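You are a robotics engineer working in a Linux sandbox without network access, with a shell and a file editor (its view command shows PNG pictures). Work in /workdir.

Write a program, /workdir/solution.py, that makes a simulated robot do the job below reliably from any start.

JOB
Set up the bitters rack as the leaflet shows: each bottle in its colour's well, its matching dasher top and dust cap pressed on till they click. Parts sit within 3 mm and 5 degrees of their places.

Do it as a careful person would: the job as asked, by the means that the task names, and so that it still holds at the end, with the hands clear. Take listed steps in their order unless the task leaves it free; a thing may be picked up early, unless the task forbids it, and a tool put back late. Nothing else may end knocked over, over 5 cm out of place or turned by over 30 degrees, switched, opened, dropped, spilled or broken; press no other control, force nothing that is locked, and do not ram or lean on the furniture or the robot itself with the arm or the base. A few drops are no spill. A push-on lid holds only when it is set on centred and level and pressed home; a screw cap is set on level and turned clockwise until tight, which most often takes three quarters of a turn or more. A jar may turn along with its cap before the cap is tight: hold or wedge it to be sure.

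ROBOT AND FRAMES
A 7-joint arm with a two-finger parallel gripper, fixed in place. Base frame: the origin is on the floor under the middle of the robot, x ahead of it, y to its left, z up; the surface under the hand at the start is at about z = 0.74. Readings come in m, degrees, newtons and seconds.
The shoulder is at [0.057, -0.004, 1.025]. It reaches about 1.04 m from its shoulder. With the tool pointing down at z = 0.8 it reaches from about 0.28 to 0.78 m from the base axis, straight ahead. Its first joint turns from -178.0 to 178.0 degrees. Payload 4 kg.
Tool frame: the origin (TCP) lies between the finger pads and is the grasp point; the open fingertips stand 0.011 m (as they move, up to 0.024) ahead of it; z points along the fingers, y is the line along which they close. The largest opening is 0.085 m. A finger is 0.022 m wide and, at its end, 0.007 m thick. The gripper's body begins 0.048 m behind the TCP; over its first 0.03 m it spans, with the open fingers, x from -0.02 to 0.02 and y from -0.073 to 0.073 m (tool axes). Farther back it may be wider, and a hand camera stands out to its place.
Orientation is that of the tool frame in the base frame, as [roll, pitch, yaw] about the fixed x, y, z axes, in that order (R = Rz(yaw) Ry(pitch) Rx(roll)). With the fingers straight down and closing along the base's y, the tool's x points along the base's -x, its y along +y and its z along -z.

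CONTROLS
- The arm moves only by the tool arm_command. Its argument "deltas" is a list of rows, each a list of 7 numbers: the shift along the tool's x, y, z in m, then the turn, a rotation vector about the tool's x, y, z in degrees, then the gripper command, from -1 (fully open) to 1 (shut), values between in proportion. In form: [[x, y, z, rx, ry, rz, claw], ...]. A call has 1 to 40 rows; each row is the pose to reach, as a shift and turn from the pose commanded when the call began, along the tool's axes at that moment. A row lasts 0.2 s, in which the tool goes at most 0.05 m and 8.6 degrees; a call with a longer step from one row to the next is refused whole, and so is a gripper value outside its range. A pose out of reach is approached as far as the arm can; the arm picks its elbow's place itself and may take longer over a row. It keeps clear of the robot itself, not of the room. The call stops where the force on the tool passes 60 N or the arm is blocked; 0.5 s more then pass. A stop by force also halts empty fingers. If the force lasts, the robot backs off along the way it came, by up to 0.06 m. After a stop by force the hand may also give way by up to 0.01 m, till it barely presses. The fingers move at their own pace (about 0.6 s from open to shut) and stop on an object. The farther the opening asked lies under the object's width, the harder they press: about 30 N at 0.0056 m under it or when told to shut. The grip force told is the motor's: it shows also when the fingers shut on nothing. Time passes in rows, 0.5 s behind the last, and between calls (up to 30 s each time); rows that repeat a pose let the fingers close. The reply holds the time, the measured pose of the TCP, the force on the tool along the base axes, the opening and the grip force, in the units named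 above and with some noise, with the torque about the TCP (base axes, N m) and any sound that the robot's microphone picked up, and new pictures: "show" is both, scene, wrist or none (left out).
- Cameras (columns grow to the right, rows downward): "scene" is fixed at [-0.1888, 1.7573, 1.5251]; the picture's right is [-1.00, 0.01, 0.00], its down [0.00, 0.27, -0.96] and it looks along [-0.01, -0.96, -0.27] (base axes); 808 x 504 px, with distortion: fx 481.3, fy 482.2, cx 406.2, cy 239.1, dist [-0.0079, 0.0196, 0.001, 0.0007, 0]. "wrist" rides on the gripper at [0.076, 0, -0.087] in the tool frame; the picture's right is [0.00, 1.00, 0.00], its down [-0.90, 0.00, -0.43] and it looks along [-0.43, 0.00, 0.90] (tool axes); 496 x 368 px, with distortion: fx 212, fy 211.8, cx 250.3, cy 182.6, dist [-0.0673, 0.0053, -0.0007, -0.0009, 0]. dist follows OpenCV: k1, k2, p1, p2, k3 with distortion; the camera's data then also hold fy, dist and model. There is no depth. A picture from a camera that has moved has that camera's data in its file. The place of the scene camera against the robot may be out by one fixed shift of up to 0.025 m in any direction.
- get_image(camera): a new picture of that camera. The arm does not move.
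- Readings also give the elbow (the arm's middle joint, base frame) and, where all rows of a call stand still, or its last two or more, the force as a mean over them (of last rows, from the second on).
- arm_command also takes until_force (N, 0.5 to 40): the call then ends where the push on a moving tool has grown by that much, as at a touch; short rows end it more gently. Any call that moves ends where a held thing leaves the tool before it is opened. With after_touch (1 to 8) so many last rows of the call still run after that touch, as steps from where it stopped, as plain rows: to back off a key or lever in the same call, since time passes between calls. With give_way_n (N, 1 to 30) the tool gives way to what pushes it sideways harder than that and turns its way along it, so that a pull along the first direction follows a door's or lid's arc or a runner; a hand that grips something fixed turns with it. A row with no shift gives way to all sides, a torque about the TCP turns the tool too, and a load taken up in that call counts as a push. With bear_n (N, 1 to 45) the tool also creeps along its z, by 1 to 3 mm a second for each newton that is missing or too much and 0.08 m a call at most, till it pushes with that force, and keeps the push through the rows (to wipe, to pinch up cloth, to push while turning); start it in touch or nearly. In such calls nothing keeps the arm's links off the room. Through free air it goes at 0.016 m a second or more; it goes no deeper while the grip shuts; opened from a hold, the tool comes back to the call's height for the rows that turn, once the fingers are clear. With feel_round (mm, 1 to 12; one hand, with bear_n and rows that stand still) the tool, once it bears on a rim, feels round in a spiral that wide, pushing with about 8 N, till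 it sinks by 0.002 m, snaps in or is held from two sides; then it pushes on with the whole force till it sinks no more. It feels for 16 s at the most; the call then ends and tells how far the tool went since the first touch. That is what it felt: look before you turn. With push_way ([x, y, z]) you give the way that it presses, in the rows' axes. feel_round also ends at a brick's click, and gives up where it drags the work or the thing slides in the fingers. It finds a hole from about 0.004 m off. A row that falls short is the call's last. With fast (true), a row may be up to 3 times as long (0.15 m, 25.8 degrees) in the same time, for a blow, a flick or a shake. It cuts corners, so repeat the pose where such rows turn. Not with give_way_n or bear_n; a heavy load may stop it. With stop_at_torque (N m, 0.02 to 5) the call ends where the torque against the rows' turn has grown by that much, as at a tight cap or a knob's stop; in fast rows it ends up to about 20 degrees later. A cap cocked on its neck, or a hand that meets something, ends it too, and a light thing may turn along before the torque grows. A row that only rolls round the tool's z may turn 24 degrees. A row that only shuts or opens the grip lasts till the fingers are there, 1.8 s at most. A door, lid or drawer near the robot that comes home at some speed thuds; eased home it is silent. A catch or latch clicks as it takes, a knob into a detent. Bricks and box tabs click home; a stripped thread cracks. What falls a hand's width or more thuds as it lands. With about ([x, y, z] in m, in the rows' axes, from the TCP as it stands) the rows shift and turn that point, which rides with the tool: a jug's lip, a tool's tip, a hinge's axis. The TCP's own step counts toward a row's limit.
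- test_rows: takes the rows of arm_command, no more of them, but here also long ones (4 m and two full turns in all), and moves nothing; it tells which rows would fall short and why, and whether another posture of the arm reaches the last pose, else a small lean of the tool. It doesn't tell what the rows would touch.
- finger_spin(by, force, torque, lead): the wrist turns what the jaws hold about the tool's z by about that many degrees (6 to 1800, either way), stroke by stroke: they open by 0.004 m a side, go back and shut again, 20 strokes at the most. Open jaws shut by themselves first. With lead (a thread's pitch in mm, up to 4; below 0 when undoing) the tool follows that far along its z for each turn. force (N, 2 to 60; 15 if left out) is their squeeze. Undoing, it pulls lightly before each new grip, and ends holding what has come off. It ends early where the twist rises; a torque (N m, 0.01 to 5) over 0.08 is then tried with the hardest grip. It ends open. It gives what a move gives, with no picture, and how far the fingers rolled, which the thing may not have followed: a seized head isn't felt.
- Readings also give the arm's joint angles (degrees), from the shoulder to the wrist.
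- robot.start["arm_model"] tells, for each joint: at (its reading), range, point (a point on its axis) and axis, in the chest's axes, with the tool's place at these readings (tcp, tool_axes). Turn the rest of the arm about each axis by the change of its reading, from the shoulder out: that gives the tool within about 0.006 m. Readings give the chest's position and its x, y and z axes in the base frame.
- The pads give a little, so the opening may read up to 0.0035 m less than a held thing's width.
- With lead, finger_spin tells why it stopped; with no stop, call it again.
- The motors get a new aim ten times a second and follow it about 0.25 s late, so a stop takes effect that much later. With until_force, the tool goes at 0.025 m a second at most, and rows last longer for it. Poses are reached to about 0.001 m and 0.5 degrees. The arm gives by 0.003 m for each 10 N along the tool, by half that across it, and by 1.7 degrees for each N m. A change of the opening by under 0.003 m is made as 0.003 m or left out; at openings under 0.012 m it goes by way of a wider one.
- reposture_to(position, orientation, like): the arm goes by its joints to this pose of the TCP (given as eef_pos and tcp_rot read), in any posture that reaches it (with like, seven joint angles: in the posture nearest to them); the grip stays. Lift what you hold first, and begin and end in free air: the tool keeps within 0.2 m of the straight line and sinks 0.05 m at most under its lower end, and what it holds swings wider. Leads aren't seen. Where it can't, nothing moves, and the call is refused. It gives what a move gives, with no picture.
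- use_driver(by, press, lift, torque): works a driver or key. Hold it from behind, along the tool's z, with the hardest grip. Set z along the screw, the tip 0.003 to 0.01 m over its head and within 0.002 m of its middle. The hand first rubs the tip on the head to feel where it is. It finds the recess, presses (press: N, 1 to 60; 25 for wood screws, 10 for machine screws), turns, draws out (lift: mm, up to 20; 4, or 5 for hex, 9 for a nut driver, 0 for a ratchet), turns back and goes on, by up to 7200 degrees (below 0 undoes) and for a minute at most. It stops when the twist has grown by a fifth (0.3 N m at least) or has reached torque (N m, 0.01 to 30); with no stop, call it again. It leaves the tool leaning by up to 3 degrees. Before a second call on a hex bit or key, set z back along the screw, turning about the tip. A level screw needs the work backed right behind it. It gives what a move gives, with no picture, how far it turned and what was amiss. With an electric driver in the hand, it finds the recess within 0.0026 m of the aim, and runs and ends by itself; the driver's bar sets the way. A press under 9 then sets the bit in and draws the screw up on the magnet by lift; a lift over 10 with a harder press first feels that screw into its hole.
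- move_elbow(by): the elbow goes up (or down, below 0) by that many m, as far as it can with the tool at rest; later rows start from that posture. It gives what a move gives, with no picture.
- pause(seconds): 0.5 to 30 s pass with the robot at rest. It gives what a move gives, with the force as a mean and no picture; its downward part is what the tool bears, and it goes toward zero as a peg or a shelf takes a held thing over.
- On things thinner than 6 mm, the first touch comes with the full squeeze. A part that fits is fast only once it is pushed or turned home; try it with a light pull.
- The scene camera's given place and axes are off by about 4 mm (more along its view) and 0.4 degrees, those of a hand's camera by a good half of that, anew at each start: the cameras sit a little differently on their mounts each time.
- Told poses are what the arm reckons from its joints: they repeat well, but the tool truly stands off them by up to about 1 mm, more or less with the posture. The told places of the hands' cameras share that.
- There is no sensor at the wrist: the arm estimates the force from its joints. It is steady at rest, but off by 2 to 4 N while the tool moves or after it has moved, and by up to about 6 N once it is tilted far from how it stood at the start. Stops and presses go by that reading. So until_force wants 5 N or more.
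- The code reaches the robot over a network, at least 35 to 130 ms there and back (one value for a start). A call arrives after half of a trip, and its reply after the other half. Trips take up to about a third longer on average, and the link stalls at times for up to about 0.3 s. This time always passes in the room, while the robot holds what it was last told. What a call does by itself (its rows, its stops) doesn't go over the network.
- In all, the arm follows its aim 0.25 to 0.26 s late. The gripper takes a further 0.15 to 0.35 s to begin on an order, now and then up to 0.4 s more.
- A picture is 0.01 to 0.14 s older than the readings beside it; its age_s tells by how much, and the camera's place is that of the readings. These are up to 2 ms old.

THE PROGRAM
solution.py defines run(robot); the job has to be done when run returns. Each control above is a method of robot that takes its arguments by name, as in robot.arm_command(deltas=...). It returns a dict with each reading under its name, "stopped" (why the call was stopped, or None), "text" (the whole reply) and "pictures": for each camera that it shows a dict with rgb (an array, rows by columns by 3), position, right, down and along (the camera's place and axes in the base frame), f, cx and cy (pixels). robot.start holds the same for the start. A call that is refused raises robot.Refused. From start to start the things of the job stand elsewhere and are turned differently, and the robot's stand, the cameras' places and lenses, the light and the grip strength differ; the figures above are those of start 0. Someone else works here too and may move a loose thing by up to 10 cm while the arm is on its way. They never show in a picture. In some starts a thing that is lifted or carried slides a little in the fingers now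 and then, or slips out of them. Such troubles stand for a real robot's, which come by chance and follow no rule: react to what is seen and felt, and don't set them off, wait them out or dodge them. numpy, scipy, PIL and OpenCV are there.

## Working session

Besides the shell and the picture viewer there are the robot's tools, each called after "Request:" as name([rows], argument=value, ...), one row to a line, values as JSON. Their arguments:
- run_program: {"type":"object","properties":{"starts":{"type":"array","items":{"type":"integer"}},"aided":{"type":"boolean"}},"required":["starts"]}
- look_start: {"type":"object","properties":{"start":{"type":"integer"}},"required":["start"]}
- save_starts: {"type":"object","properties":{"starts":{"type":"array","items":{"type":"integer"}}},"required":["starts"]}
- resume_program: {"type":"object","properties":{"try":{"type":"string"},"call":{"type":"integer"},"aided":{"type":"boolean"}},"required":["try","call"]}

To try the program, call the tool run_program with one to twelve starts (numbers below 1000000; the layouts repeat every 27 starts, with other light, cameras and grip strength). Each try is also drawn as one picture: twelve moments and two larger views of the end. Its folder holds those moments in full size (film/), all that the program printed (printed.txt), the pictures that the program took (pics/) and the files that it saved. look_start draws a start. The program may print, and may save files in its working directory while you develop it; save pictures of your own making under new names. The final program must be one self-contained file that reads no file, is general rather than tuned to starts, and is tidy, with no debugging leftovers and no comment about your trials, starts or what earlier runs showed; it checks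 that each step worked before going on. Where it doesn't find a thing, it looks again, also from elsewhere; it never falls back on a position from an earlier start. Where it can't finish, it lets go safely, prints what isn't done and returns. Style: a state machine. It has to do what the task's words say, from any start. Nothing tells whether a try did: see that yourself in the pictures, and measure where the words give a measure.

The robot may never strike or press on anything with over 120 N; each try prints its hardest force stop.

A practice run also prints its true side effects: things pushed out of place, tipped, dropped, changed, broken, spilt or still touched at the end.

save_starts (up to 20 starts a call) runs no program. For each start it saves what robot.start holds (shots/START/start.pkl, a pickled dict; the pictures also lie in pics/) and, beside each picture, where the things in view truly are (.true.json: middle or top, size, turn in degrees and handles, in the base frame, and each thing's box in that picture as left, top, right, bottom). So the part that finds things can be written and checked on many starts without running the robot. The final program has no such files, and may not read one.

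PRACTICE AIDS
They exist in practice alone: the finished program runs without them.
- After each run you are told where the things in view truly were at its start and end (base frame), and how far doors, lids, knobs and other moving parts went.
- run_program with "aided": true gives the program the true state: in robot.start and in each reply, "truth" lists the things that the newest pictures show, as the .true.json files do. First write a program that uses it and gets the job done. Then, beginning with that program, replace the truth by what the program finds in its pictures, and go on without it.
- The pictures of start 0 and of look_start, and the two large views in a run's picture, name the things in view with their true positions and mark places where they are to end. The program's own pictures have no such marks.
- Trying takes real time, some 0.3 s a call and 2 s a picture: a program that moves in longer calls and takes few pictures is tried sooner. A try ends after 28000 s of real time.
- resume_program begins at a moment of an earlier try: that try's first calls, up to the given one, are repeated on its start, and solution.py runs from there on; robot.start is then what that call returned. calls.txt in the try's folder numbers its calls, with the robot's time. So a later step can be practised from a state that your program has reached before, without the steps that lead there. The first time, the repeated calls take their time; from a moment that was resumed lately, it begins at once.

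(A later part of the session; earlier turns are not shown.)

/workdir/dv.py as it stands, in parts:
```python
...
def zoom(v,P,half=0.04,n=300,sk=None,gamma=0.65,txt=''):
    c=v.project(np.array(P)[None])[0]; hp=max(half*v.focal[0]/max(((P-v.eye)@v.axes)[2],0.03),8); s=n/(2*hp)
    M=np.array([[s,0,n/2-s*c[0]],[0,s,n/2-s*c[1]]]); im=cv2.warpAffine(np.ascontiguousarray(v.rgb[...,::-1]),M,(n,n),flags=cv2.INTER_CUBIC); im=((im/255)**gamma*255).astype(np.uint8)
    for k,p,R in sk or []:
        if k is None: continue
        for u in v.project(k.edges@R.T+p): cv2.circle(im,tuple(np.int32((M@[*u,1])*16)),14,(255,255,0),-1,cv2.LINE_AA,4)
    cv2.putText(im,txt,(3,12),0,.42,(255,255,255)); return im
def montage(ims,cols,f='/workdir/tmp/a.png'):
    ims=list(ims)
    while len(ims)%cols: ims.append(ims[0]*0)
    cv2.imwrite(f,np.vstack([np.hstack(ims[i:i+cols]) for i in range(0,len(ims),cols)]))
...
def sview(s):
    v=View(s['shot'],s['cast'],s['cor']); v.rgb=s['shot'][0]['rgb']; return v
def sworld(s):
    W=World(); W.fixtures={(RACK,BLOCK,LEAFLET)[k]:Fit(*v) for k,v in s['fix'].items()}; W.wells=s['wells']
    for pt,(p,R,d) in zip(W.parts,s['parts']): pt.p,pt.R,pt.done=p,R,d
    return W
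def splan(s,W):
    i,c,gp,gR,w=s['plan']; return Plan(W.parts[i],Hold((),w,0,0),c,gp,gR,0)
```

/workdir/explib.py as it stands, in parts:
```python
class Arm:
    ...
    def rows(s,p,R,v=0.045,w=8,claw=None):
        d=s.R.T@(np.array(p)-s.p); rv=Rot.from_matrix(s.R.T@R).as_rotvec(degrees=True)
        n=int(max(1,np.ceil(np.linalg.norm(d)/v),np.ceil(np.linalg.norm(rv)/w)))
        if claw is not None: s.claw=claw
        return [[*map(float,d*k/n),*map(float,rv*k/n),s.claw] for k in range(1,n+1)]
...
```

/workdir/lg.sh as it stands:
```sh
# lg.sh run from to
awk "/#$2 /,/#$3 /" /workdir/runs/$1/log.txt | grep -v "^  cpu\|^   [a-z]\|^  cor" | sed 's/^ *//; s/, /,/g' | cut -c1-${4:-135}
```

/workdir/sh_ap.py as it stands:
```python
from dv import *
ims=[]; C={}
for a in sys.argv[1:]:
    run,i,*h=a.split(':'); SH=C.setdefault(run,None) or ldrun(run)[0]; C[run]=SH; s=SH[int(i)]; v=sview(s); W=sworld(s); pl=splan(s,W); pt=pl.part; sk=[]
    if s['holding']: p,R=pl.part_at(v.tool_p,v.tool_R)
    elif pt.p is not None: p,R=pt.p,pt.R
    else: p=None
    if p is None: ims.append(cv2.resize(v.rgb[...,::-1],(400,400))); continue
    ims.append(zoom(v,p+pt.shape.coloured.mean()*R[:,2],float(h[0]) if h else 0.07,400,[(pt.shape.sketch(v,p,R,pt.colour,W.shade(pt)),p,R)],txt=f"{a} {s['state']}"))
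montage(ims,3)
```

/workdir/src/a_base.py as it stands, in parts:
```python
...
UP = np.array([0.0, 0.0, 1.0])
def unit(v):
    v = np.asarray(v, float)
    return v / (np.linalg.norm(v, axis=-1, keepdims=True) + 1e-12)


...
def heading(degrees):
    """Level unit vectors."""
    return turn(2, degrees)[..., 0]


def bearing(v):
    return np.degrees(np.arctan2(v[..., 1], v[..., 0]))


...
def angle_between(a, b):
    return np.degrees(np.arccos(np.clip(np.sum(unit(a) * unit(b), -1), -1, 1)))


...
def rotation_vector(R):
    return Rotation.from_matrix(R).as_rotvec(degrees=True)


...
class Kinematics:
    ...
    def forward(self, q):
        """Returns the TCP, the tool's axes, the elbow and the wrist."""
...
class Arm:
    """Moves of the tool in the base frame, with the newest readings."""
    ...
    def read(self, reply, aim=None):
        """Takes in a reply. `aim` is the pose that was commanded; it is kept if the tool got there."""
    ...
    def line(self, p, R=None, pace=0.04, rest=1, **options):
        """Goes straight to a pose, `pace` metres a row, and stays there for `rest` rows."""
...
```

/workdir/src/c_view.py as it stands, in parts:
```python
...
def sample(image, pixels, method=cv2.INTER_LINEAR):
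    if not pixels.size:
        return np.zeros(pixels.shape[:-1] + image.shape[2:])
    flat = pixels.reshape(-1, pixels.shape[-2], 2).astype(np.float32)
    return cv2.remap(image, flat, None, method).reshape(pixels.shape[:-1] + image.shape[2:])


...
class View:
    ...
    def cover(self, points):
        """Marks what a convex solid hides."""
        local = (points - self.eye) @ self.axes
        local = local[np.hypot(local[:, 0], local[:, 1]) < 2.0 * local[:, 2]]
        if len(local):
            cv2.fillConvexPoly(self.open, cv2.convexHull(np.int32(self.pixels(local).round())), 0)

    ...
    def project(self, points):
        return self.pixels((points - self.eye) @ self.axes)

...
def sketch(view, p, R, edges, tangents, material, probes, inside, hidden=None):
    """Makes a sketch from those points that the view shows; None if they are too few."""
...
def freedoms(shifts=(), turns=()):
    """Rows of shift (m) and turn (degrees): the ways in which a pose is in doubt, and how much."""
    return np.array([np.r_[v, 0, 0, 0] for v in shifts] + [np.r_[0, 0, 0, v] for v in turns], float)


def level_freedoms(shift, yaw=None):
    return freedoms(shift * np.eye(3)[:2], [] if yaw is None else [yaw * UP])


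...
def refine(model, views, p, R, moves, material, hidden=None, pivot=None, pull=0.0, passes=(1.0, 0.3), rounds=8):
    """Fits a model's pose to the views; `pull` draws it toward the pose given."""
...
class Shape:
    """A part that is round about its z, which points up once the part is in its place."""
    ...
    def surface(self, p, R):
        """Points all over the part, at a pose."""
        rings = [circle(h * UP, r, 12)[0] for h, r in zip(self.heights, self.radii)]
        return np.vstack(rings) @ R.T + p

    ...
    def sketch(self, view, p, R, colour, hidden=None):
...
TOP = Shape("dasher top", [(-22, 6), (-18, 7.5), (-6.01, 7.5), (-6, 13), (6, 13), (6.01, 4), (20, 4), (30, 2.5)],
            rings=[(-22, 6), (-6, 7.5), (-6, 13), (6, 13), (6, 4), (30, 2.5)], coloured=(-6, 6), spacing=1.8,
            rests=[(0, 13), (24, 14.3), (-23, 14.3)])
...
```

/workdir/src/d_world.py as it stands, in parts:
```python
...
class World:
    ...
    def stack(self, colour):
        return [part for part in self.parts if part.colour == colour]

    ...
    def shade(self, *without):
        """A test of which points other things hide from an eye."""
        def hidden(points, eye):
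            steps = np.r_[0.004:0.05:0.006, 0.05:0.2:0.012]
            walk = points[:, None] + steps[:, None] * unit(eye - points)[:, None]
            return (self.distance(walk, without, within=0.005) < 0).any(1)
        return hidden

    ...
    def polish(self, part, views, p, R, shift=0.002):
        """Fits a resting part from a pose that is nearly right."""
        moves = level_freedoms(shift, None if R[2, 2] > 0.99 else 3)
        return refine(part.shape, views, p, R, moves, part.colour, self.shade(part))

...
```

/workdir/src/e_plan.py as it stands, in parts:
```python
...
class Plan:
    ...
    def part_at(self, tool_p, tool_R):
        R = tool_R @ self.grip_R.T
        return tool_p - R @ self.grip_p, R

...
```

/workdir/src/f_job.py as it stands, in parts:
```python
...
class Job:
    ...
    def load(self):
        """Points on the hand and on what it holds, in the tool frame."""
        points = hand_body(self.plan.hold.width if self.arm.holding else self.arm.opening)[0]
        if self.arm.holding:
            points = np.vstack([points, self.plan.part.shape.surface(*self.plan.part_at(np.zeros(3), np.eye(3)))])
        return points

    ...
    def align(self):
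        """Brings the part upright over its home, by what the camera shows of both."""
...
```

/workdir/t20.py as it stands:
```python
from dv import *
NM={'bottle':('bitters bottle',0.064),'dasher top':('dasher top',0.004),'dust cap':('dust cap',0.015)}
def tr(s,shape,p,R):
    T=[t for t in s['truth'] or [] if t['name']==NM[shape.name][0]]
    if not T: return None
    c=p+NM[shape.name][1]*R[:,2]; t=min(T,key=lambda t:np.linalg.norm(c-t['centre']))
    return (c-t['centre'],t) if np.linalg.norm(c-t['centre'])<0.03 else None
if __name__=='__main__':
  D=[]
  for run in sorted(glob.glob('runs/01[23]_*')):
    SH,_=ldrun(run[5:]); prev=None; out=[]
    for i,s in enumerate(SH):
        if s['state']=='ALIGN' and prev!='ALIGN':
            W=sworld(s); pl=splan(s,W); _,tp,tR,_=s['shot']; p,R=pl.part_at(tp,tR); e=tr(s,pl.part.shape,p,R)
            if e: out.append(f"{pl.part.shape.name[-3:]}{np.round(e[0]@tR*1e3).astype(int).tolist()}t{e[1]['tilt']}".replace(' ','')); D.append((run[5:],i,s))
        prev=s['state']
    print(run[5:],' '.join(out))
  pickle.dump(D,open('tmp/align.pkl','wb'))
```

View /workdir/tmp/a.png

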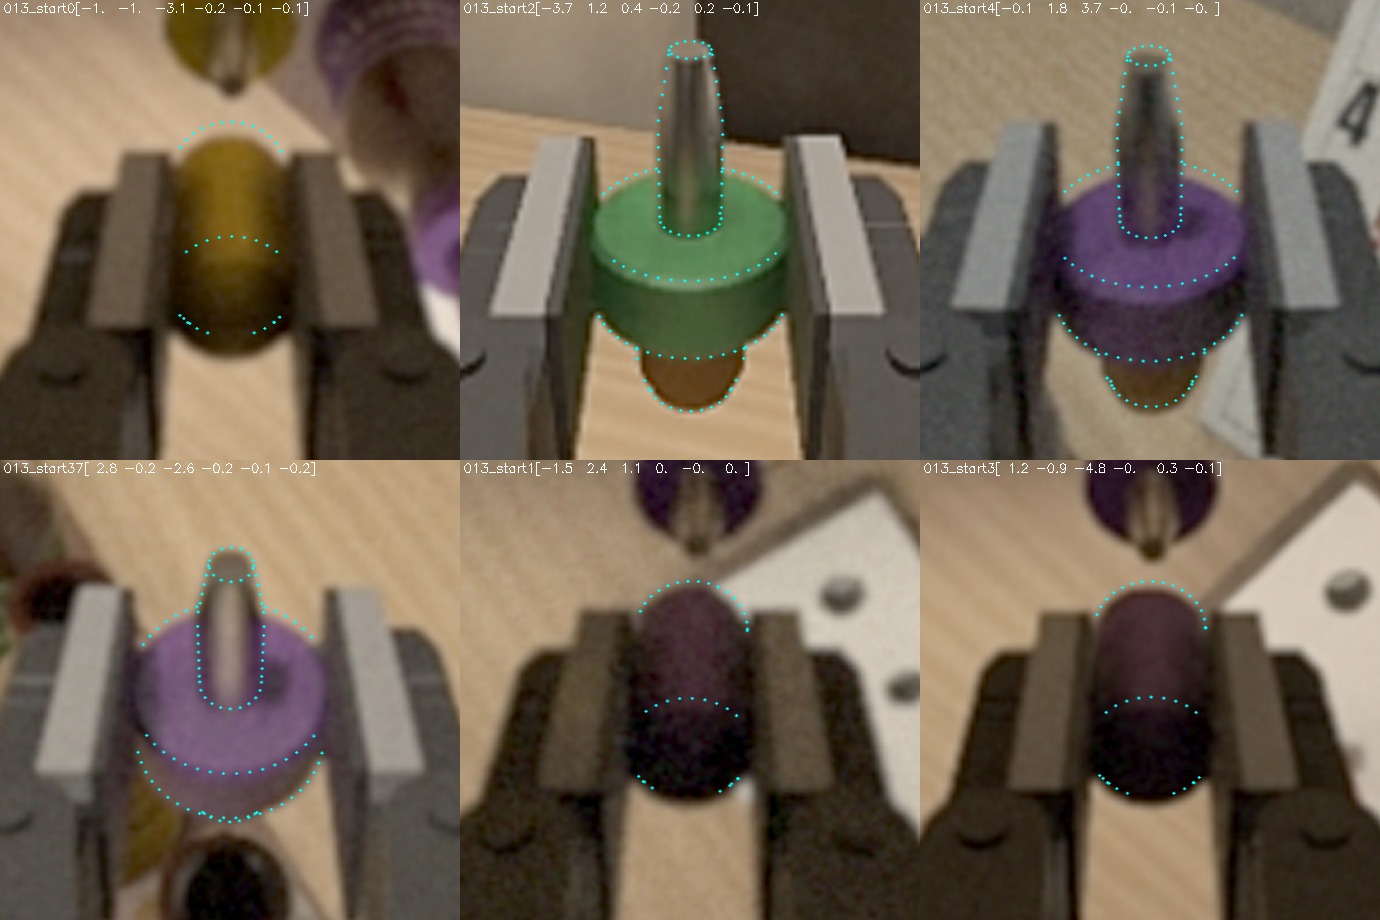

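```bash
cd /workdir && cat > t22.py <<'EOF'
from t20 import *
D=pickle.load(open('tmp/align.pkl','rb')); rows=[]
for run,i,s in D:
    v=sview(s); W=sworld(s); pl=splan(s,W); pt=pl.part; p,R=pl.part_at(v.tool_p,v.tool_R); x,y,z=v.tool_R.T
    moves=freedoms([0.003*x,0.0004*y,0.003*z],[3.0*y,0.5*np.cross(y,R[:,2])])
    f=refine(pt.shape,[v],p,R,moves,pt.colour,pivot=p+R@pl.contact,pull=0.001,passes=(1.0,0.6,0.2))
    u=unit(p+R@pl.contact-v.eye); n=np.cross(y,u); B=np.stack([u,n,y],1)
    e0=tr(s,pt.shape,p,R)[0]; e1=tr(s,pt.shape,f.p,f.R)[0]
    eb0=eb1=np.zeros(3)
    if pt.base:
        v.cover(pt.shape.surface(f.p,f.R)); b=pt.base; fb=W.polish(b,[v],b.p,np.eye(3),shift=0.001)
        h=unit((b.p-v.eye)*[1,1,0]); H=np.stack([h,np.cross(UP,h),UP],1)
        t=tr(s,b.shape,b.p,b.R)
        if t: eb0=t[0]@H; eb1=tr(s,b.shape,fb.p,fb.R)[0]@H
    rows.append((run,i,pt.shape.name,np.r_[e0@B,e1@B,eb0[:2],eb1[:2]]*1e3,(rotation_vector(f.R@R.T)@y),angle_between(-z,R[:,2]),pt.colour))
pickle.dump(rows,open('tmp/rows.pkl','wb'))
np.set_printoptions(precision=1)
for nm in('bottle','dasher top','dust cap'):
    A=np.array([r[3] for r in rows if r[2]==nm]); print(nm,len(A),'prior(u,n,y) fit(u,n,y) base prior(h,l) base fit(h,l)\n med',np.median(A,0),'\n mad',1.48*np.median(np.abs(A-np.median(A,0)),0),'\n max',np.abs(A).max(0), 'rot',np.percentile([r[4] for r in rows if r[2]==nm],[5,50,95]))
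    for run in sorted({r[0] for r in rows}): print('   ',run,np.array([r[3][3] for r in rows if r[2]==nm and r[0]==run][:6]),np.array([r[3][8] for r in rows if r[2]==nm and r[0]==run][:6]) if nm=='dasher top' else '')
EOF
python3 t22.py
```

```text
bottle 46 prior(u,n,y) fit(u,n,y) base prior(h,l) base fit(h,l)
 med [-0.1  0.2 -0.3 -0.7  0.5 -0.4  0.   0.   0.   0. ] 
 mad [0.3 0.6 0.5 1.2 0.5 0.6 0.  0.  0.  0. ] 
 max [8.2 5.9 1.8 2.8 1.6 2.7 0.  0.  0.  0. ] rot [0.3 0.7 1.3]
    012_start15 [-1.5 -1.5 -0.3] 
    012_start33 [-1.6 -1.6 -1.6 -2.7] 
    012_start34 [-0.7 -1.6 -1.3 -2.6] 
    012_start37 [ 0.1  1.2 -1.2] 
    013_start0 [ 0.9 -1.2  0.7  1.6] 
    013_start1 [ 0.9 -0.3  2.6 -2.2] 
    013_start15 [-0.2 -2.2 -1.6 -0.8] 
    013_start2 [-1.5 -0.4 -0.2 -1.5] 
    013_start3 [ 0.4  0.5  0.2 -2.5] 
    013_start37 [-0.1  0.6 -1.4 -1.2] 
    013_start4 [-0.6 -0.4 -0.8 -0.3] 
    013_start6 [-0.6  0.1 -2.8 -1.6] 
dasher top 51 prior(u,n,y) fit(u,n,y) base prior(h,l) base fit(h,l)
 med [-0.2  0.  -0.1  2.2 -0.6 -0.1  0.3  0.2 -1.1  0.2] 
 mad [0.5 0.6 0.5 3.3 0.5 0.5 0.7 0.6 0.9 0.6] 
 max [3.8 1.8 1.4 7.6 1.7 1.4 1.5 1.3 3.3 1.6] rot [-2.8 -0.7  2.2]
    012_start15 [ 4.5  3.8  2.1 -1.1] [-2.1 -2.7 -2.6 -1.7]
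    012_start33 [ 1.3 -0.1  0.4 -0.4] [-1.2 -0.8 -1.4 -1.9]
    012_start34 [ 2.5  2.2  1.7 -1.1  1. ] [-0.6 -1.1 -0.3 -0.8 -0.3]
    012_start37 [5.5 2.8 7.6 4.6] [-1.5 -1.7 -1.3 -2.4]
    013_start0 [ 0.1  5.4  6.5 -1.6] [-1.  -1.4 -0.5 -0.7]
    013_start1 [1.6 3.  1.6 6.3 3.8] [-0.6 -1.3 -3.3 -0.4 -0.3]
    013_start15 [ 4.5  5.  -1.2 -2.6] [-1.8 -1.6 -0.6 -2.6]
    013_start2 [ 0.8  4.7 -0.7  4.8  2.1] [-1.5 -0.   0.  -0.9 -0.6]
    013_start3 [2.1 1.4 4.7] [-0.4 -0.6 -0.4]
    013_start37 [ 4.8  3.5 -2.4  3.5] [-2.3 -0.5 -0.5 -2.2]
    013_start4 [ 5.9 -3.1  3.4  2.8  1.6] [-0.9  1.7 -1.5 -1.  -1.5]
    013_start6 [ 3.1  2.2 -0.1 -1. ] [-1.9  0.6 -2.  -1.8]
dust cap 60 prior(u,n,y) fit(u,n,y) base prior(h,l) base fit(h,l)
 med [ 0.6 -0.  -0.1  3.1 -0.5 -0.2  0.3 -0.3 -0.2 -0.2] 
 mad [0.6 0.5 0.5 2.6 0.4 0.5 0.5 0.8 0.4 0.4] 
 max [3.1 1.5 1.3 9.4 1.3 1.1 1.3 2.3 1.1 1.5] rot [0.9 2.1 3.6]
    012_start15 [1.1 3.7 1.6 1.9 1.8 1.6] 
    012_start33 [-0.   1.9  1.9  1. ] 
    012_start34 [1.6 1.3 0.5 0.9] 
    012_start37 [8.  5.  8.9 7.  7.6 5.5] 
    013_start0 [6.6 4.6 9.4 6.4 6.4 4.8] 
    013_start1 [7.3 6.5 6.2 3.8] 
    013_start15 [1.4 2.7 0.8 1.3] 
    013_start2 [1.8 1.3 2.1 1.1] 
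    013_start3 [3.  3.9 5.1 2.3] 
    013_start37 [5.9 6.8 8.  4.3] 
    013_start4 [3.8 7.9 2.7 2.5] 
    013_start6 [1.3 3.2 3.1 2.5] 
```

```bash
cd /workdir && cat > t23.py <<'EOF'
from t20 import *
D={(r,i):s for r,i,s in pickle.load(open('tmp/align.pkl','rb'))}; rows=[r for r in pickle.load(open('tmp/rows.pkl','rb')) if r[2]=='dasher top']; ims=[]
rows.sort(key=lambda r:r[3][8])
for r in rows[:5]+rows[24:27]:
    s=D[r[0],r[1]]; v=sview(s); W=sworld(s); pl=splan(s,W); pt=pl.part; p,R=pl.part_at(v.tool_p,v.tool_R); b=pt.base
    v.cover(pt.shape.surface(p,R)); bp=b.p-tr(s,b.shape,b.p,b.R)[0]*[1,1,0]
    ims.append(zoom(v,bp+0.11*UP,0.04,340,[(b.shape.sketch(v,bp,b.R,b.colour,W.shade(b)),bp,b.R)],txt=f"{r[0]} {r[3][8]:.1f} lean {r[5]:.0f}",gamma=.5))
montage(ims,4)
EOF
python3 t23.py
```

```text
(no output)
```

View /workdir/tmp/a.png

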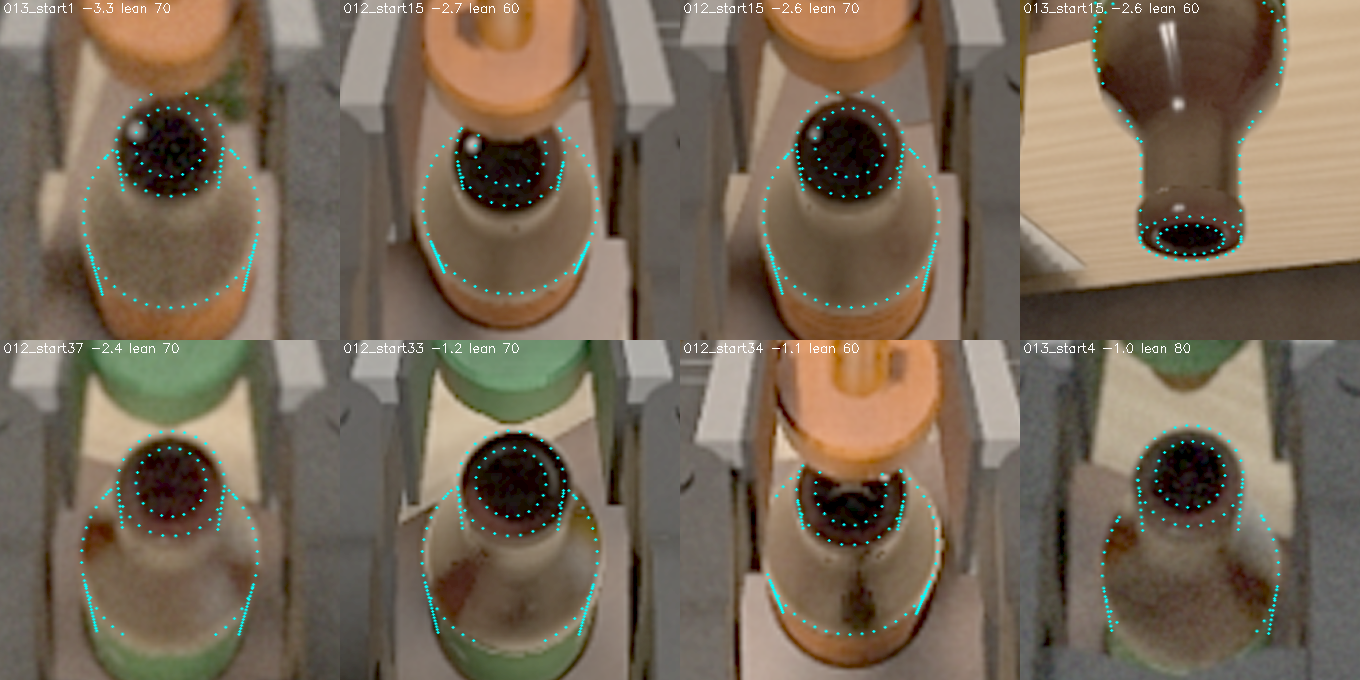

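```bash
cd /workdir && cat > t24.py <<'EOF'
from t20 import *
D=pickle.load(open('tmp/align.pkl','rb')); data=[]
for run,i,s in D:
    W=sworld(s); pl=splan(s,W); pt=pl.part
    if pt.shape is not TOP: continue
    v=sview(s); p,R=pl.part_at(v.tool_p,v.tool_R); b=pt.base; v.cover(pt.shape.surface(p,R)); t=tr(s,b.shape,b.p,b.R)
    if t: data.append((v,W,b,b.p-t[0]*[1,1,0]))
def test(prof,rings):
    S=Shape('bottle',prof,rings,(9,80),3.5,[(90,44.5),(0,23.4)]); E=[]
    for v,W,b,bp in data:
        f=refine(S,[v],b.p,np.eye(3),level_freedoms(0.001),b.colour); h=unit((bp-v.eye)*[1,1,0]); d=(f.p-bp)*1e3; E.append([d@h,d@np.cross(UP,h),f.edges])
    E=np.array(E); print(rings[2:],'mean',E.mean(0).round(2),'sd',E.std(0).round(2),'max',np.abs(E).max(0).round(1))
P=[(0,22),(2,23.4),(80,23.4),(86,21.6),(94,16.2),(103,11.8),(128,11.8)]; base=[(9,23.4),(80,23.4)]
test(P,base+[(127.7,11.9),(127.7,7.8)])
P2=[(0,22),(2,23.4),(80,23.4),(86,21.6),(94,16.2),(103,11.3),(118,11.3),(119,12),(126,12),(128,10.5)]
for r in ([(119,12.1),(126,12.1),(127.9,7.8)],[(120,12.1),(126,12.1),(127.9,8.3)],[(118,12.1),(125,12.1),(127.9,8.3)],[(120,12.1),(127.9,8.3)],[(119,12.1),(127.9,9)],[(121,12.1),(125,12.1)]): test(P2,base+r)
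EOF
python3 t24.py
```

```text
[(127.7, 11.9), (127.7, 7.8)] mean [-1.14  0.27  0.57] sd [0.89 0.58 0.06] max [2.8 1.5 0.7]
[(119, 12.1), (126, 12.1), (127.9, 7.8)] mean [-0.28  0.19  0.54] sd [1.33 0.62 0.1 ] max [6.4 1.5 0.7]
[(120, 12.1), (126, 12.1), (127.9, 8.3)] mean [-0.06  0.19  0.55] sd [1.22 0.68 0.1 ] max [5.7 1.6 0.7]
[(118, 12.1), (125, 12.1), (127.9, 8.3)] mean [0.08 0.2  0.5 ] sd [1.49 0.64 0.16] max [5.7 1.5 0.7]
[(120, 12.1), (127.9, 8.3)] mean [-0.06  0.16  0.46] sd [2.03 0.71 0.16] max [5.  1.5 0.7]
[(119, 12.1), (127.9, 9)] mean [0.39 0.08 0.47] sd [1.78 0.87 0.16] max [5.4 2.3 0.6]
[(121, 12.1), (125, 12.1)] mean [0.26 0.16 0.51] sd [1.07 0.68 0.21] max [3.4 1.5 0.7]
```

```bash
cd /workdir && cat > t25.py <<'EOF'
exec(open('t24.py').read().split('def test')[0])
hs=np.arange(108,131,0.5); rs=np.arange(5,15,0.25); out=[]
for name,arc in (('near',np.arange(-50,51,10)),('side',np.r_[70:111:10,-110:-69:10]),('far',np.arange(130,231,10))):
    acc=np.zeros((len(hs),len(rs))); cnt=acc+1e-6
    for v,W,b,bp in data:
        a=bearing(v.eye-bp)+arc; P=bp+(rs[None,:,None,None]*heading(a)+hs[:,None,None,None]*UP)/1e3; T=heading(a+90)
        px=v.project(P); st=v.project(P+1e-3*T)-px; tx,ty=st[...,0],st[...,1]; xx,xy,yy=np.moveaxis(sample(v.edges,px,cv2.INTER_CUBIC),-1,0)
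        sh=np.sqrt(np.maximum(((xx-yy)*(ty*ty-tx*tx)-4*xy*tx*ty)/(tx*tx+ty*ty),0)); ok=sample(v.open,px)>.99
        acc+=((sh/(sh+.15))*ok).sum(-1); cnt+=ok.sum(-1)
    im=cv2.applyColorMap(np.uint8(np.clip(acc/cnt/0.75,0,1)*255),cv2.COLORMAP_JET)[::-1]; im=cv2.resize(im,None,fx=7,fy=8,interpolation=0)
    for h in range(110,131,2): cv2.putText(im,str(h),(0,int((hs[-1]-h)/.5*8+8)),0,.35,(255,255,255))
    for r in range(6,15): cv2.putText(im,str(r),(int((r-5)/.25*7),im.shape[0]-3),0,.35,(255,255,255))
    out.append(im)
montage(out,3)
EOF
python3 t25.py
```

```text
(no output)
```

View /workdir/tmp/a.png

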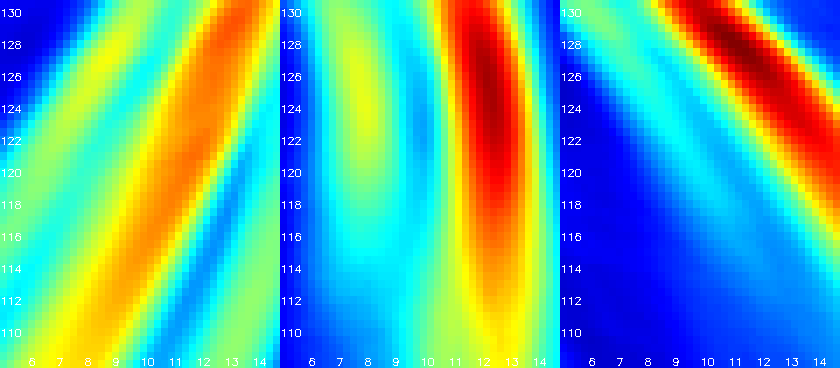

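```bash
cd /workdir && cat > t26.py <<'EOF'
exec(open('t24.py').read().split("test(P,base")[0])
for P in ([(0,22),(2,23.4),(80,23.4),(86,21.6),(94,16.2),(103,11.8),(125,11.8)],[(0,22),(2,23.4),(80,23.4),(86,21.6),(94,16.2),(103,11.6),(119,11.6),(120,12.3),(125,12.3)]):
    test(P,base+[(124.7,12.3),(125,8)])
EOF
python3 t26.py
```

```text
[(124.7, 12.3), (125, 8)] mean [0.24 0.22 0.56] sd [2.15 0.61 0.1 ] max [13.2  1.4  0.7]
[(124.7, 12.3), (125, 8)] mean [0.01 0.18 0.55] sd [1.1  0.63 0.11] max [2.7 1.5 0.7]
```

```bash
cd /workdir && awk '/^SURVEY/,/#33 /' runs/013_start3/log.txt | grep -v "#[0-9] \|#1[0-9] \|#2[0-3] \|shot" | cut -c1-170; sh lg.sh 013_start3 198 201; grep -h -B3 -A2 REFUSED runs/013_*/log.txt | cut -c1-130; python3 sh_ap.py 013_start3:11:0.12 013_start3:12:0.08 013_start3:13:0.08
```

```text
SURVEY 
    #24 t42.3 p[0.4109, 0.1169, 1.0301] w0.0853 F[0.9, -1.9, 2.3] q[-8, 2, -27, 109, 2, 56, -2]  
    #25 t44.1 p[0.3412, 0.2397, 1.0299] w0.0853 F[1.8, 0.7, 2.0] q[4, 2, -38, 109, 2, 56, -2]  
    #26 t44.9 p[0.3414, 0.2395, 1.0301] w0.0853 F[1.9, 0.7, 1.9] q[4, 2, -38, 109, 2, 56, -2]  
  cor [0.0012, -0.0009, -0.0048, -0.0186, 0.2523, -0.1014] {'purple': np.int64(0), 'yellow': np.int64(1), 'green': np.int64(2), 'orange': np.int64(3)} {'Tray': ([0.642, -
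   purple bottle [0.82, 0.125, 0.74] [0.0, 0.0, 1.0]
   purple dasher top [0.615, -0.158, 0.753] [-0.89, -0.46, 0.0]
   purple dust cap [0.607, -0.27, 0.762] [0.0, 0.0, 1.0]
   yellow bottle [0.473, 0.133, 0.74] [0.0, 0.0, 1.0]
   yellow dasher top [0.448, -0.348, 0.753] [-0.57, -0.82, 0.0]
   yellow dust cap [0.617, -0.414, 0.762] [0.0, 0.0, 1.0]
   green bottle [0.584, 0.116, 0.74] [0.0, 0.0, 1.0]
   green dasher top [0.738, 0.013, 0.753] [0.27, -0.96, 0.0]
   green dust cap [0.615, -0.365, 0.762] [0.0, 0.0, 1.0]
   orange bottle [0.632, 0.42, 0.74] [0.0, 0.0, 1.0]
   orange dasher top [0.434, -0.139, 0.754] [-0.58, 0.71, 0.41]
   orange dust cap [0.611, -0.319, 0.762] [0.0, 0.0, 1.0]
  cpu 107.1
CHOOSE 
  plan green dasher top cost 7.6 beta 100 w 0.008 open 0.013 spot [0.52, -0.04, 0.753]
  cpu 3.7
APPROACH green dasher top
    #27 t76.5 p[0.3414, 0.2395, 1.03] w0.0129 F[1.8, 0.7, 2.0] q[4, 2, -38, 109, 2, 56, -2]  
    #28 t81.1 p[0.7247, -0.0059, 0.9203] w0.0129 F[0.5, 0.8, -0.2] q[5, 63, 1, 26, 10, 96, -77]  
    #29 t82.1 p[0.7248, -0.0057, 0.9207] w0.0129 F[0.5, 0.8, -0.3] q[5, 63, 1, 26, 10, 96, -77]  
    #30 t82.9 p[0.7248, -0.0057, 0.9206] w0.0129 F[0.6, 0.8, -0.2] q[5, 63, 1, 26, 10, 96, -77]  
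  observe True d[-0.9, -1.2, 0.0] a3.1 err[0.1, 0.8, 0.0] tilt 90.0/90
  cpu 2.8
CHOOSE 
  plan green bottle cost 0.2 beta 0 w 0.0236 open 0.048 spot None
  cpu 7.4
APPROACH green bottle
    #31 t94.2 p[0.7247, -0.0057, 0.9205] w0.0479 F[0.5, 0.8, -0.2] q[5, 63, 1, 26, 10, 96, -77]  
    #32 t98.3 p[0.5834, 0.1167, 0.9148] w0.0479 F[1.3, 0.9, 1.7] q[12, 37, 0, 79, 0, 64, -13]  
    #33 t99.3 p[0.5837, 0.1166, 0.9145] w0.0479 F[1.3, 1.0, 1.6] q[12, 37, 0, 79, 0, 64, -13]  
#198 t436.9 p[0.6625,-0.1553,0.9399] w0.0503 F[2.9,-1.4,3.1] q[-39,45,-3,117,58,-62,-15]  
#199 t437.7 p[0.6625,-0.1553,0.9396] w0.0503 F[2.8,-1.4,3.1] q[-39,45,-3,117,58,-62,-15]  
shot 44
fit dasher top d[-0.2,0.1,0.0] a0.0 e0.54 m0.87 err[-1.0,0.2,0.0] tilt 0.0/0
CHOOSE 
CHOOSE 
plan purple dust cap cost 0.4 beta 0 w 0.016 open 0.040 spot None
APPROACH purple dust cap
#200 t442.1 p[0.6626,-0.1555,0.9574] w0.0503 F[2.9,-1.9,5.2] q[-39,42,-3,117,59,-61,-17]  
#201 t443.3 p[0.6625,-0.1555,0.9574] w0.0405 F[2.9,-1.8,5.0] q[-39,42,-3,117,59,-61,-17]  
CARRY yellow dasher top
    #175 t356.1 p[0.5682, -0.0683, 0.9677] w0.0259 F[0.3, 0.6, -1.3] q[-10, 25, 0, 90, -5, 56, 27]  
    #176 t360.6 p[0.5647, -0.1719, 1.0154] w0.0259 F[1.1, 0.4, 1.7] q[-23, 11, -1, 129, 23, -16, 11]  
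  SWING REFUSED [-34.0, 57.0, -0.0, 119.0, 49.0, -97.0, -3.0]
    #178 t363.2 p[0.666, -0.1293, 0.991] w0.0259 F[-1.3, 2.5, 2.2] q[-44, 59, -14, 118, 53, -88, 4]  
    #179 t364.2 p[0.6661, -0.1293, 0.9912] w0.0259 F[-1.2, 2.5, 2.3] q[-44, 59, -14, 118, 53, -88, 4]  
--
  cpu 0.0
CARRY green dasher top
    #223 t457.8 p[0.5083, -0.1119, 0.9686] w0.0256 F[-0.2, 1.8, -1.2] q[-19, 20, 2, 98, -13, 55, -156]  
  SWING REFUSED [-18.0, 1.0, 1.0, 140.0, 7.0, -5.0, -79.0]
    #225 t465.5 p[0.4552, -0.137, 0.978] w0.0256 F[0.6, 0.2, -0.6] q[57, 34, 111, 142, -92, 49, 23]  
  SWING REFUSED [-18.0, 42.0, -0.0, 131.0, 27.0, -74.0, -3.0]
    #227 t470.2 p[0.5096, -0.1172, 0.977] w0.0256 F[-1.5, 0.5, 1.2] q[13, 11, 30, 145, -174, 30, 116]  {'out of reach, approached 
    #228 t471.2 p[0.525, -0.1119, 0.9774] w0.0256 F[0.4, -0.1, 0.4] q[8, 14, 24, 145, -175, 36, 122]  {'out of reach, approached a
--
  cpu 0.0
CARRY green dasher top
    #203 t408.6 p[0.4465, -0.0959, 0.9686] w0.0256 F[-1.0, -0.8, -0.3] q[-8, 13, -2, 109, 14, 53, 149]  
  SWING REFUSED [-16.0, -3.0, -1.0, 143.0, 30.0, -8.0, 73.0]
    #205 t413.9 p[0.4568, -0.0848, 0.9921] w0.0256 F[-0.8, 0.6, -1.5] q[-114, 6, -100, 142, -10, -7, 117]  
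    #206 t423.1 p[0.6144, -0.0096, 0.9707] w0.0256 F[1.3, 0.1, -2.9] q[-25, 42, 0, 135, 47, -77, -3]  
```

View /workdir/tmp/a.png

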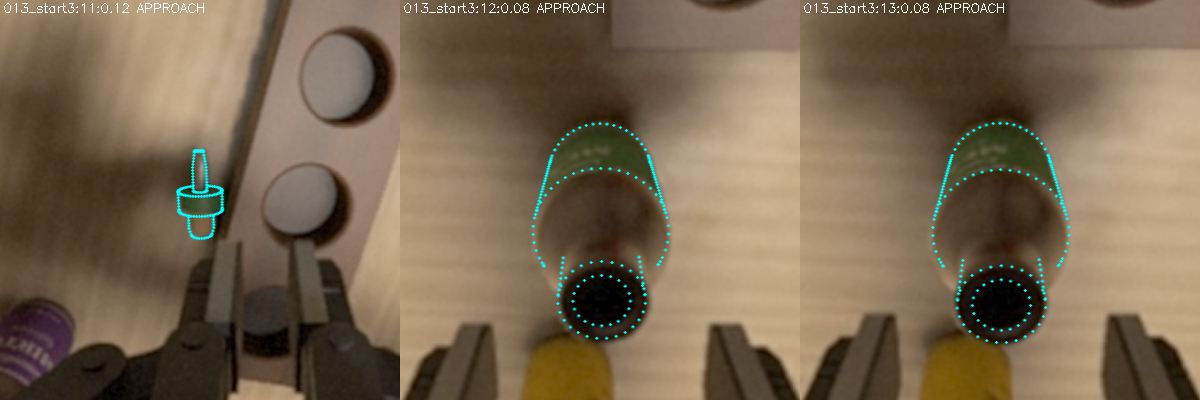

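```bash
cd /workdir && sed -n '176,178p;223,227p' runs/013_start37/calls.txt | cut -c1-300; cat > solution.py <<'EOF'
import numpy as np
EOF
cat src/a_base.py > solution.py; cat >> solution.py <<'EOF'
def run(robot):
    arm=Arm(robot); print(arm.q)
    for q in ([-34.0, 57.0, -0.0, 119.0, 49.0, -97.0, -3.0],[-34.0, 52.0, -0.0, 119.0, 49.0, -97.0, -3.0],[-18.0, 1.0, 1.0, 140.0, 7.0, -5.0, -79.0],[-18.0, 1.0, 1.0, 135.0, 7.0, -5.0, -79.0],[-16.0, -3.0, -1.0, 143.0, 30.0, -8.0, 73.0],[-16.0, -3.0, -1.0, 137.0, 30.0, -8.0, 73.0],[-16.0, -3.0, -1.0, 130.0, 30.0, -8.0, 73.0],[-16.0, -3.0, -1.0, 130.0, 30.0, 12.0, 73.0]):
        q=np.array(q); p,R=arm.kin.forward(q)[:2]
        try: r=robot.reposture_to(position=p.tolist(),orientation=Rotation.from_matrix(R).as_euler('xyz',degrees=True).tolist(),like=q.tolist()); print('ok',p.round(3),r['joint angles'])
        except robot.Refused as e: print(q,p.round(3),e)
    print(arm.kin.low,arm.kin.high)
EOF
```

```text
176 360.6 s reposture_to
177 363.2 s arm_command
178 364.2 s arm_command
223 465.5 s arm_command
224 470.2 s arm_command
225 471.2 s arm_command
226 477.2 s reposture_to
227 482.6 s reposture_to
```

Request:
resume_program(try="013_start37", call=176, aided=true)

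```text
start 37: the program ran to its end; ended at 361 s after 8 calls; force stops 0; side effects: bitters yellow dasher is still touched; picture: runs/014_start37/film.png
truly, at the start (base frame, m): bitters bottle middle [0.854, -0.046, 0.804], turned 28.0 degrees; bitters bottle middle [0.567, 0.063, 0.804], turned 24.0 degrees; bitters bottle middle [0.842, 0.345, 0.804], turned 37.0 degrees; bitters bottle middle [0.703, 0.248, 0.804], turned 128.0 degrees; dasher top middle [0.662, -0.347, 0.756], turned -79.0 degrees; dust cap middle [0.52, -0.335, 0.777], turned -91.0 degrees; dasher top middle [0.777, -0.113, 0.753], turned 42.0 degrees; dust cap middle [0.519, -0.383, 0.777], turned -91.0 degrees; dasher top middle [0.569, -0.068, 0.753], turned -167.0 degrees; dust cap middle [0.517, -0.431, 0.777], turned -91.0 degrees; dasher top middle [0.556, -0.152, 0.753], turned -93.0 degrees; dust cap middle [0.521, -0.287, 0.777], turned -91.0 degrees; drying block middle [0.549, -0.36, 0.756], turned -91.0 degrees
truly, at the end (base frame, m): bitters bottle middle [0.679, 0.021, 0.814], turned 58.0 degrees; bitters bottle middle [0.68, -0.053, 0.814], turned 24.0 degrees; bitters bottle middle [0.68, -0.126, 0.814], turned -23.0 degrees; bitters bottle middle [0.68, -0.201, 0.814], turned 127.0 degrees; dasher top middle [0.679, 0.021, 0.888], turned -105.0 degrees; dust cap middle [0.52, -0.335, 0.777], turned -91.0 degrees; dasher top middle [0.777, -0.113, 0.753], turned 42.0 degrees; dasher top middle [0.575, -0.176, 1.005], turned 157.0 degrees; dasher top middle [0.68, -0.201, 0.888], turned -113.0 degrees; dust cap middle [0.521, -0.287, 0.777], turned -91.0 degrees; drying block middle [0.549, -0.36, 0.756], turned -91.0 degrees; leaflet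 middle [0.857, -0.378, 0.873], turned -88.0 degrees
[-23.2  11.2  -0.8 129.1  22.6 -15.6  11.4]
[-34.  57.  -0. 119.  49. -97.  -3.] [ 0.665 -0.128  0.992] it found no way there; nothing moved
[-34.  52.  -0. 119.  49. -97.  -3.] [ 0.665 -0.129  1.042] it found no way there; nothing moved
[-18.   1.   1. 140.   7.  -5. -79.] [ 0.458 -0.134  0.978] it found no way there; nothing moved
[-18.   1.   1. 135.   7.  -5. -79.] [ 0.495 -0.146  1.016] it found no way there; nothing moved
[-16.  -3.  -1. 143.  30.  -8.  73.] [ 0.457 -0.084  0.993] it found no way there; nothing moved
[-16.  -3.  -1. 137.  30.  -8.  73.] [ 0.501 -0.096  1.041] it found no way there; nothing moved
[-16.  -3.  -1. 130.  30.  -8.  73.] [ 0.545 -0.108  1.101] it found no way there; nothing moved
[-16.  -3.  -1. 130.  30.  12.  73.] [ 0.474 -0.144  1.029] it found no way there; nothing moved
[-175.   -6. -175.    2. -175. -117. -175.] [175. 126. 175. 145. 175. 117. 175.]
```

```bash
cd /workdir && cat src/a_base.py > solution.py; cat >> solution.py <<'EOF'
def run(robot):
    arm=Arm(robot); q0=arm.q.copy()
    def go(q,tag=''):
        q=np.array(q,float); p,R=arm.kin.forward(q)[:2]
        try: r=robot.reposture_to(position=p.tolist(),orientation=Rotation.from_matrix(R).as_euler('xyz',degrees=True).tolist(),like=q.tolist()); arm.read(r); print(tag,'ok',np.round(r['joint angles'])); return True
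        except robot.Refused as e: print(tag,q.round(),str(e)[:30])
    go(q0,'same'); go(q0+[3,0,0,0,0,0,0],'q1')
    for d in ([0,0,0,-4,0,0,0],[0,0,0,-8,0,0,0],[0,0,0,-12,0,0,0]):
        arm.line(*arm.kin.forward(q0+d)[:2]); print(arm.q,arm.stopped)
        if go([-34,57,0,119,49,-97,-3],'goal'): break
    go([-18.0, 1.0, 1.0, 140.0, 7.0, -5.0, -79.0]); go([-18.0, 1.0, 1.0, 135.0, 7.0, -5.0, -79.0]);go([-18.0, 1.0, 1.0, 130.0, 7.0, -5.0, -79.0]);go([-18.0, 1.0, 1.0, 125.0, 7.0, -5.0, -79.0]); go([-18.0, 1.0, 1.0, 115.0, 7.0, -5.0, -79.0])
EOF
```

```text
(no output)
```

Request:
resume_program(try="013_start37", call=176)

```text
start 37: the program ran to its end; ended at 377 s after 13 calls; force stops 0; side effects: none; picture: runs/015_start37/film.png
truly, at the start (base frame, m): bitters bottle middle [0.854, -0.046, 0.804], turned 28.0 degrees; bitters bottle middle [0.567, 0.063, 0.804], turned 24.0 degrees; bitters bottle middle [0.842, 0.345, 0.804], turned 37.0 degrees; bitters bottle middle [0.703, 0.248, 0.804], turned 128.0 degrees; dasher top middle [0.662, -0.347, 0.756], turned -79.0 degrees; dust cap middle [0.52, -0.335, 0.777], turned -91.0 degrees; dasher top middle [0.777, -0.113, 0.753], turned 42.0 degrees; dust cap middle [0.519, -0.383, 0.777], turned -91.0 degrees; dasher top middle [0.569, -0.068, 0.753], turned -167.0 degrees; dust cap middle [0.517, -0.431, 0.777], turned -91.0 degrees; dasher top middle [0.556, -0.152, 0.753], turned -93.0 degrees; dust cap middle [0.521, -0.287, 0.777], turned -91.0 degrees; drying block middle [0.549, -0.36, 0.756], turned -91.0 degrees
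truly, at the end (base frame, m): bitters bottle middle [0.679, 0.021, 0.814], turned 58.0 degrees; bitters bottle middle [0.68, -0.053, 0.814], turned 24.0 degrees; bitters bottle middle [0.68, -0.126, 0.814], turned -23.0 degrees; bitters bottle middle [0.68, -0.201, 0.814], turned 127.0 degrees; dasher top middle [0.679, 0.021, 0.888], turned -105.0 degrees; dasher top middle [0.777, -0.113, 0.753], turned 42.0 degrees; dasher top middle [0.62, -0.149, 0.753], turned 34.0 degrees; dasher top middle [0.68, -0.201, 0.888], turned -113.0 degrees
same ok [-24.  11.  -1. 129.  23. -16.  11.]
q1 ok [-21.  11.  -2. 129.  22. -16.  12.]
[-23.9  11.3  -1.2 124.9  23.5 -15.5  10.6] None
goal [-34.  57.   0. 119.  49. -97.  -3.] it found no way there; nothing
[-24.4  11.2  -1.7 120.6  24.4 -14.9   9.9] None
goal [-34.  57.   0. 119.  49. -97.  -3.] it found no way there; nothing
[-24.4  11.2  -1.7 116.8  24.4 -15.3   9.7] None
goal [-34.  57.   0. 119.  49. -97.  -3.] it found no way there; nothing
 ok [-27.   1.  -8. 140.   8.  -5. -79.]
 ok [-28.   1.  -9. 134.  11.  -4. -82.]
 ok [-28.   1.  -9. 130.  10.  -4. -81.]
 ok [-28.   1.  -8. 125.   9.  -5. -81.]
 ok [-27.   1.  -8. 115.   8.  -5. -80.]
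```

```bash
cd /workdir && cat src/a_base.py > solution.py; cat >> solution.py <<'EOF'
def run(robot):
    arm=Arm(robot); q0=arm.q.copy(); arm.opening=0
    def go(q,tag=''):
        q=np.array(q,float); p,R=arm.kin.forward(q)[:2]
        try: r=robot.reposture_to(position=p.tolist(),orientation=Rotation.from_matrix(R).as_euler('xyz',degrees=True).tolist(),like=q.tolist()); arm.read(r); print(tag,q.round(),'ok',np.round(r['joint angles']),p.round(3)); return True
        except robot.Refused as e: print(tag,q.round(),'NO',p.round(3))
    g=np.array([-34,57,0,119,49,-97,-3]); print(arm.kin.upper,arm.kin.fore,arm.kin.hand)
    for a in (1,.9,.8,.6,.4):
        if go(q0+a*(g-q0),a): break
    go(g); go(g+[0,0,0,0,0,7,0]); go(g+[0,0,0,0,0,-10,0]); go(q0)
    for q in ([-18.0, 1.0, 1.0, 140.0, 7.0, -5.0, -79.0],[-16.0, -3.0, -1.0, 130.0, 30.0, 12.0, 73.0],[-23,11,-1,129,23,-16,73],[-23,11,-1,129,23,12,11],[-23,-3,-1,129,23,-16,11],[-23,1,-1,129,23,-16,11],[-23,5,-1,129,23,-16,11]):
        if go(q): go(q0,'back')
EOF
```

```text
(no output)
```

Request:
resume_program(try="013_start37", call=176)

```text
start 37: the program ran to its end; ended at 395 s after 18 calls; force stops 0; side effects: bitters yellow dasher is still touched; picture: runs/016_start37/film.png
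truly, at the start (base frame, m): bitters bottle middle [0.854, -0.046, 0.804], turned 28.0 degrees; bitters bottle middle [0.567, 0.063, 0.804], turned 24.0 degrees; bitters bottle middle [0.842, 0.345, 0.804], turned 37.0 degrees; bitters bottle middle [0.703, 0.248, 0.804], turned 128.0 degrees; dasher top middle [0.662, -0.347, 0.756], turned -79.0 degrees; dust cap middle [0.52, -0.335, 0.777], turned -91.0 degrees; dasher top middle [0.777, -0.113, 0.753], turned 42.0 degrees; dust cap middle [0.519, -0.383, 0.777], turned -91.0 degrees; dasher top middle [0.569, -0.068, 0.753], turned -167.0 degrees; dust cap middle [0.517, -0.431, 0.777], turned -91.0 degrees; dasher top middle [0.556, -0.152, 0.753], turned -93.0 degrees; dust cap middle [0.521, -0.287, 0.777], turned -91.0 degrees; drying block middle [0.549, -0.36, 0.756], turned -91.0 degrees
truly, at the end (base frame, m): bitters bottle middle [0.679, 0.021, 0.814], turned 58.0 degrees; bitters bottle middle [0.68, -0.053, 0.814], turned 24.0 degrees; bitters bottle middle [0.68, -0.126, 0.814], turned -23.0 degrees; bitters bottle middle [0.68, -0.201, 0.814], turned 127.0 degrees; dasher top middle [0.679, 0.021, 0.888], turned -105.0 degrees; dust cap middle [0.52, -0.335, 0.777], turned -91.0 degrees; dasher top middle [0.777, -0.113, 0.753], turned 42.0 degrees; dasher top middle [0.574, -0.178, 1.005], turned 156.0 degrees; dasher top middle [0.68, -0.201, 0.888], turned -113.0 degrees; dust cap middle [0.521, -0.287, 0.777], turned -91.0 degrees; drying block middle [0.549, -0.36, 0.756], turned -91.0 degrees; leaflet middle [0.857, -0.378, 0.873], turned -88.0 degrees
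0.420719 0.31437012999999997 0.30950015
1 [-34.  57.   0. 119.  49. -97.  -3.] NO [ 0.665 -0.128  0.992]
0.9 [-33.  52.  -0. 120.  46. -89.  -2.] ok [-34.  53.  -2. 120.  47. -88.  -0.] [ 0.675 -0.131  0.992]
 [-34.  57.   0. 119.  49. -97.  -3.] ok [-35.  57.  -2. 119.  50. -96.  -2.] [ 0.665 -0.128  0.992]
 [-34.  57.   0. 119.  49. -90.  -3.] ok [-35.  57.  -1. 119.  49. -89.  -3.] [ 0.669 -0.129  0.955]
 [ -34.   57.    0.  119.   49. -107.   -3.] ok [ -34.   57.   -0.  119.   49. -107.   -3.] [ 0.651 -0.129  1.044]
 [-23.  11.  -1. 129.  23. -16.  11.] ok [-24.  11.  -1. 129.  25. -15.   9.] [ 0.564 -0.173  1.016]
 [-18.   1.   1. 140.   7.  -5. -79.] NO [ 0.458 -0.134  0.978]
 [-16.  -3.  -1. 130.  30.  12.  73.] NO [ 0.474 -0.144  1.029]
 [-23.  11.  -1. 129.  23. -16.  73.] ok [-22.  11.   1. 129.  26. -16.  70.] [ 0.567 -0.169  1.02 ]
back [-23.  11.  -1. 129.  23. -16.  11.] ok [-24.  11.  -1. 129.  24. -15.  11.] [ 0.564 -0.173  1.016]
 [-23.  11.  -1. 129.  23.  12.  11.] ok [-24.  11.  -2. 129.  24.  12.  10.] [ 0.451 -0.185  0.927]
back [-23.  11.  -1. 129.  23. -16.  11.] ok [-23.  11.  -0. 129.  22. -16.  12.] [ 0.564 -0.173  1.016]
 [-23.  -3.  -1. 129.  23. -16.  11.] ok [-23.  -3.  -1. 129.  24. -16.  10.] [ 0.554 -0.164  1.149]
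back [-23.  11.  -1. 129.  23. -16.  11.] ok [-23.  11.  -1. 129.  23. -16.  11.] [ 0.564 -0.173  1.016]
 [-23.   1.  -1. 129.  23. -16.  11.] ok [-23.   1.  -1. 129.  23. -16.  11.] [ 0.561 -0.166  1.112]
back [-23.  11.  -1. 129.  23. -16.  11.] ok [-24.  11.  -1. 129.  24. -16.  10.] [ 0.564 -0.173  1.016]
 [-23.   5.  -1. 129.  23. -16.  11.] ok [-23.   5.  -1. 129.  24. -16.  10.] [ 0.565 -0.168  1.076]
back [-23.  11.  -1. 129.  23. -16.  11.] ok [-22.  11.   0. 129.  24. -16.  10.] [ 0.564 -0.173  1.016]
```

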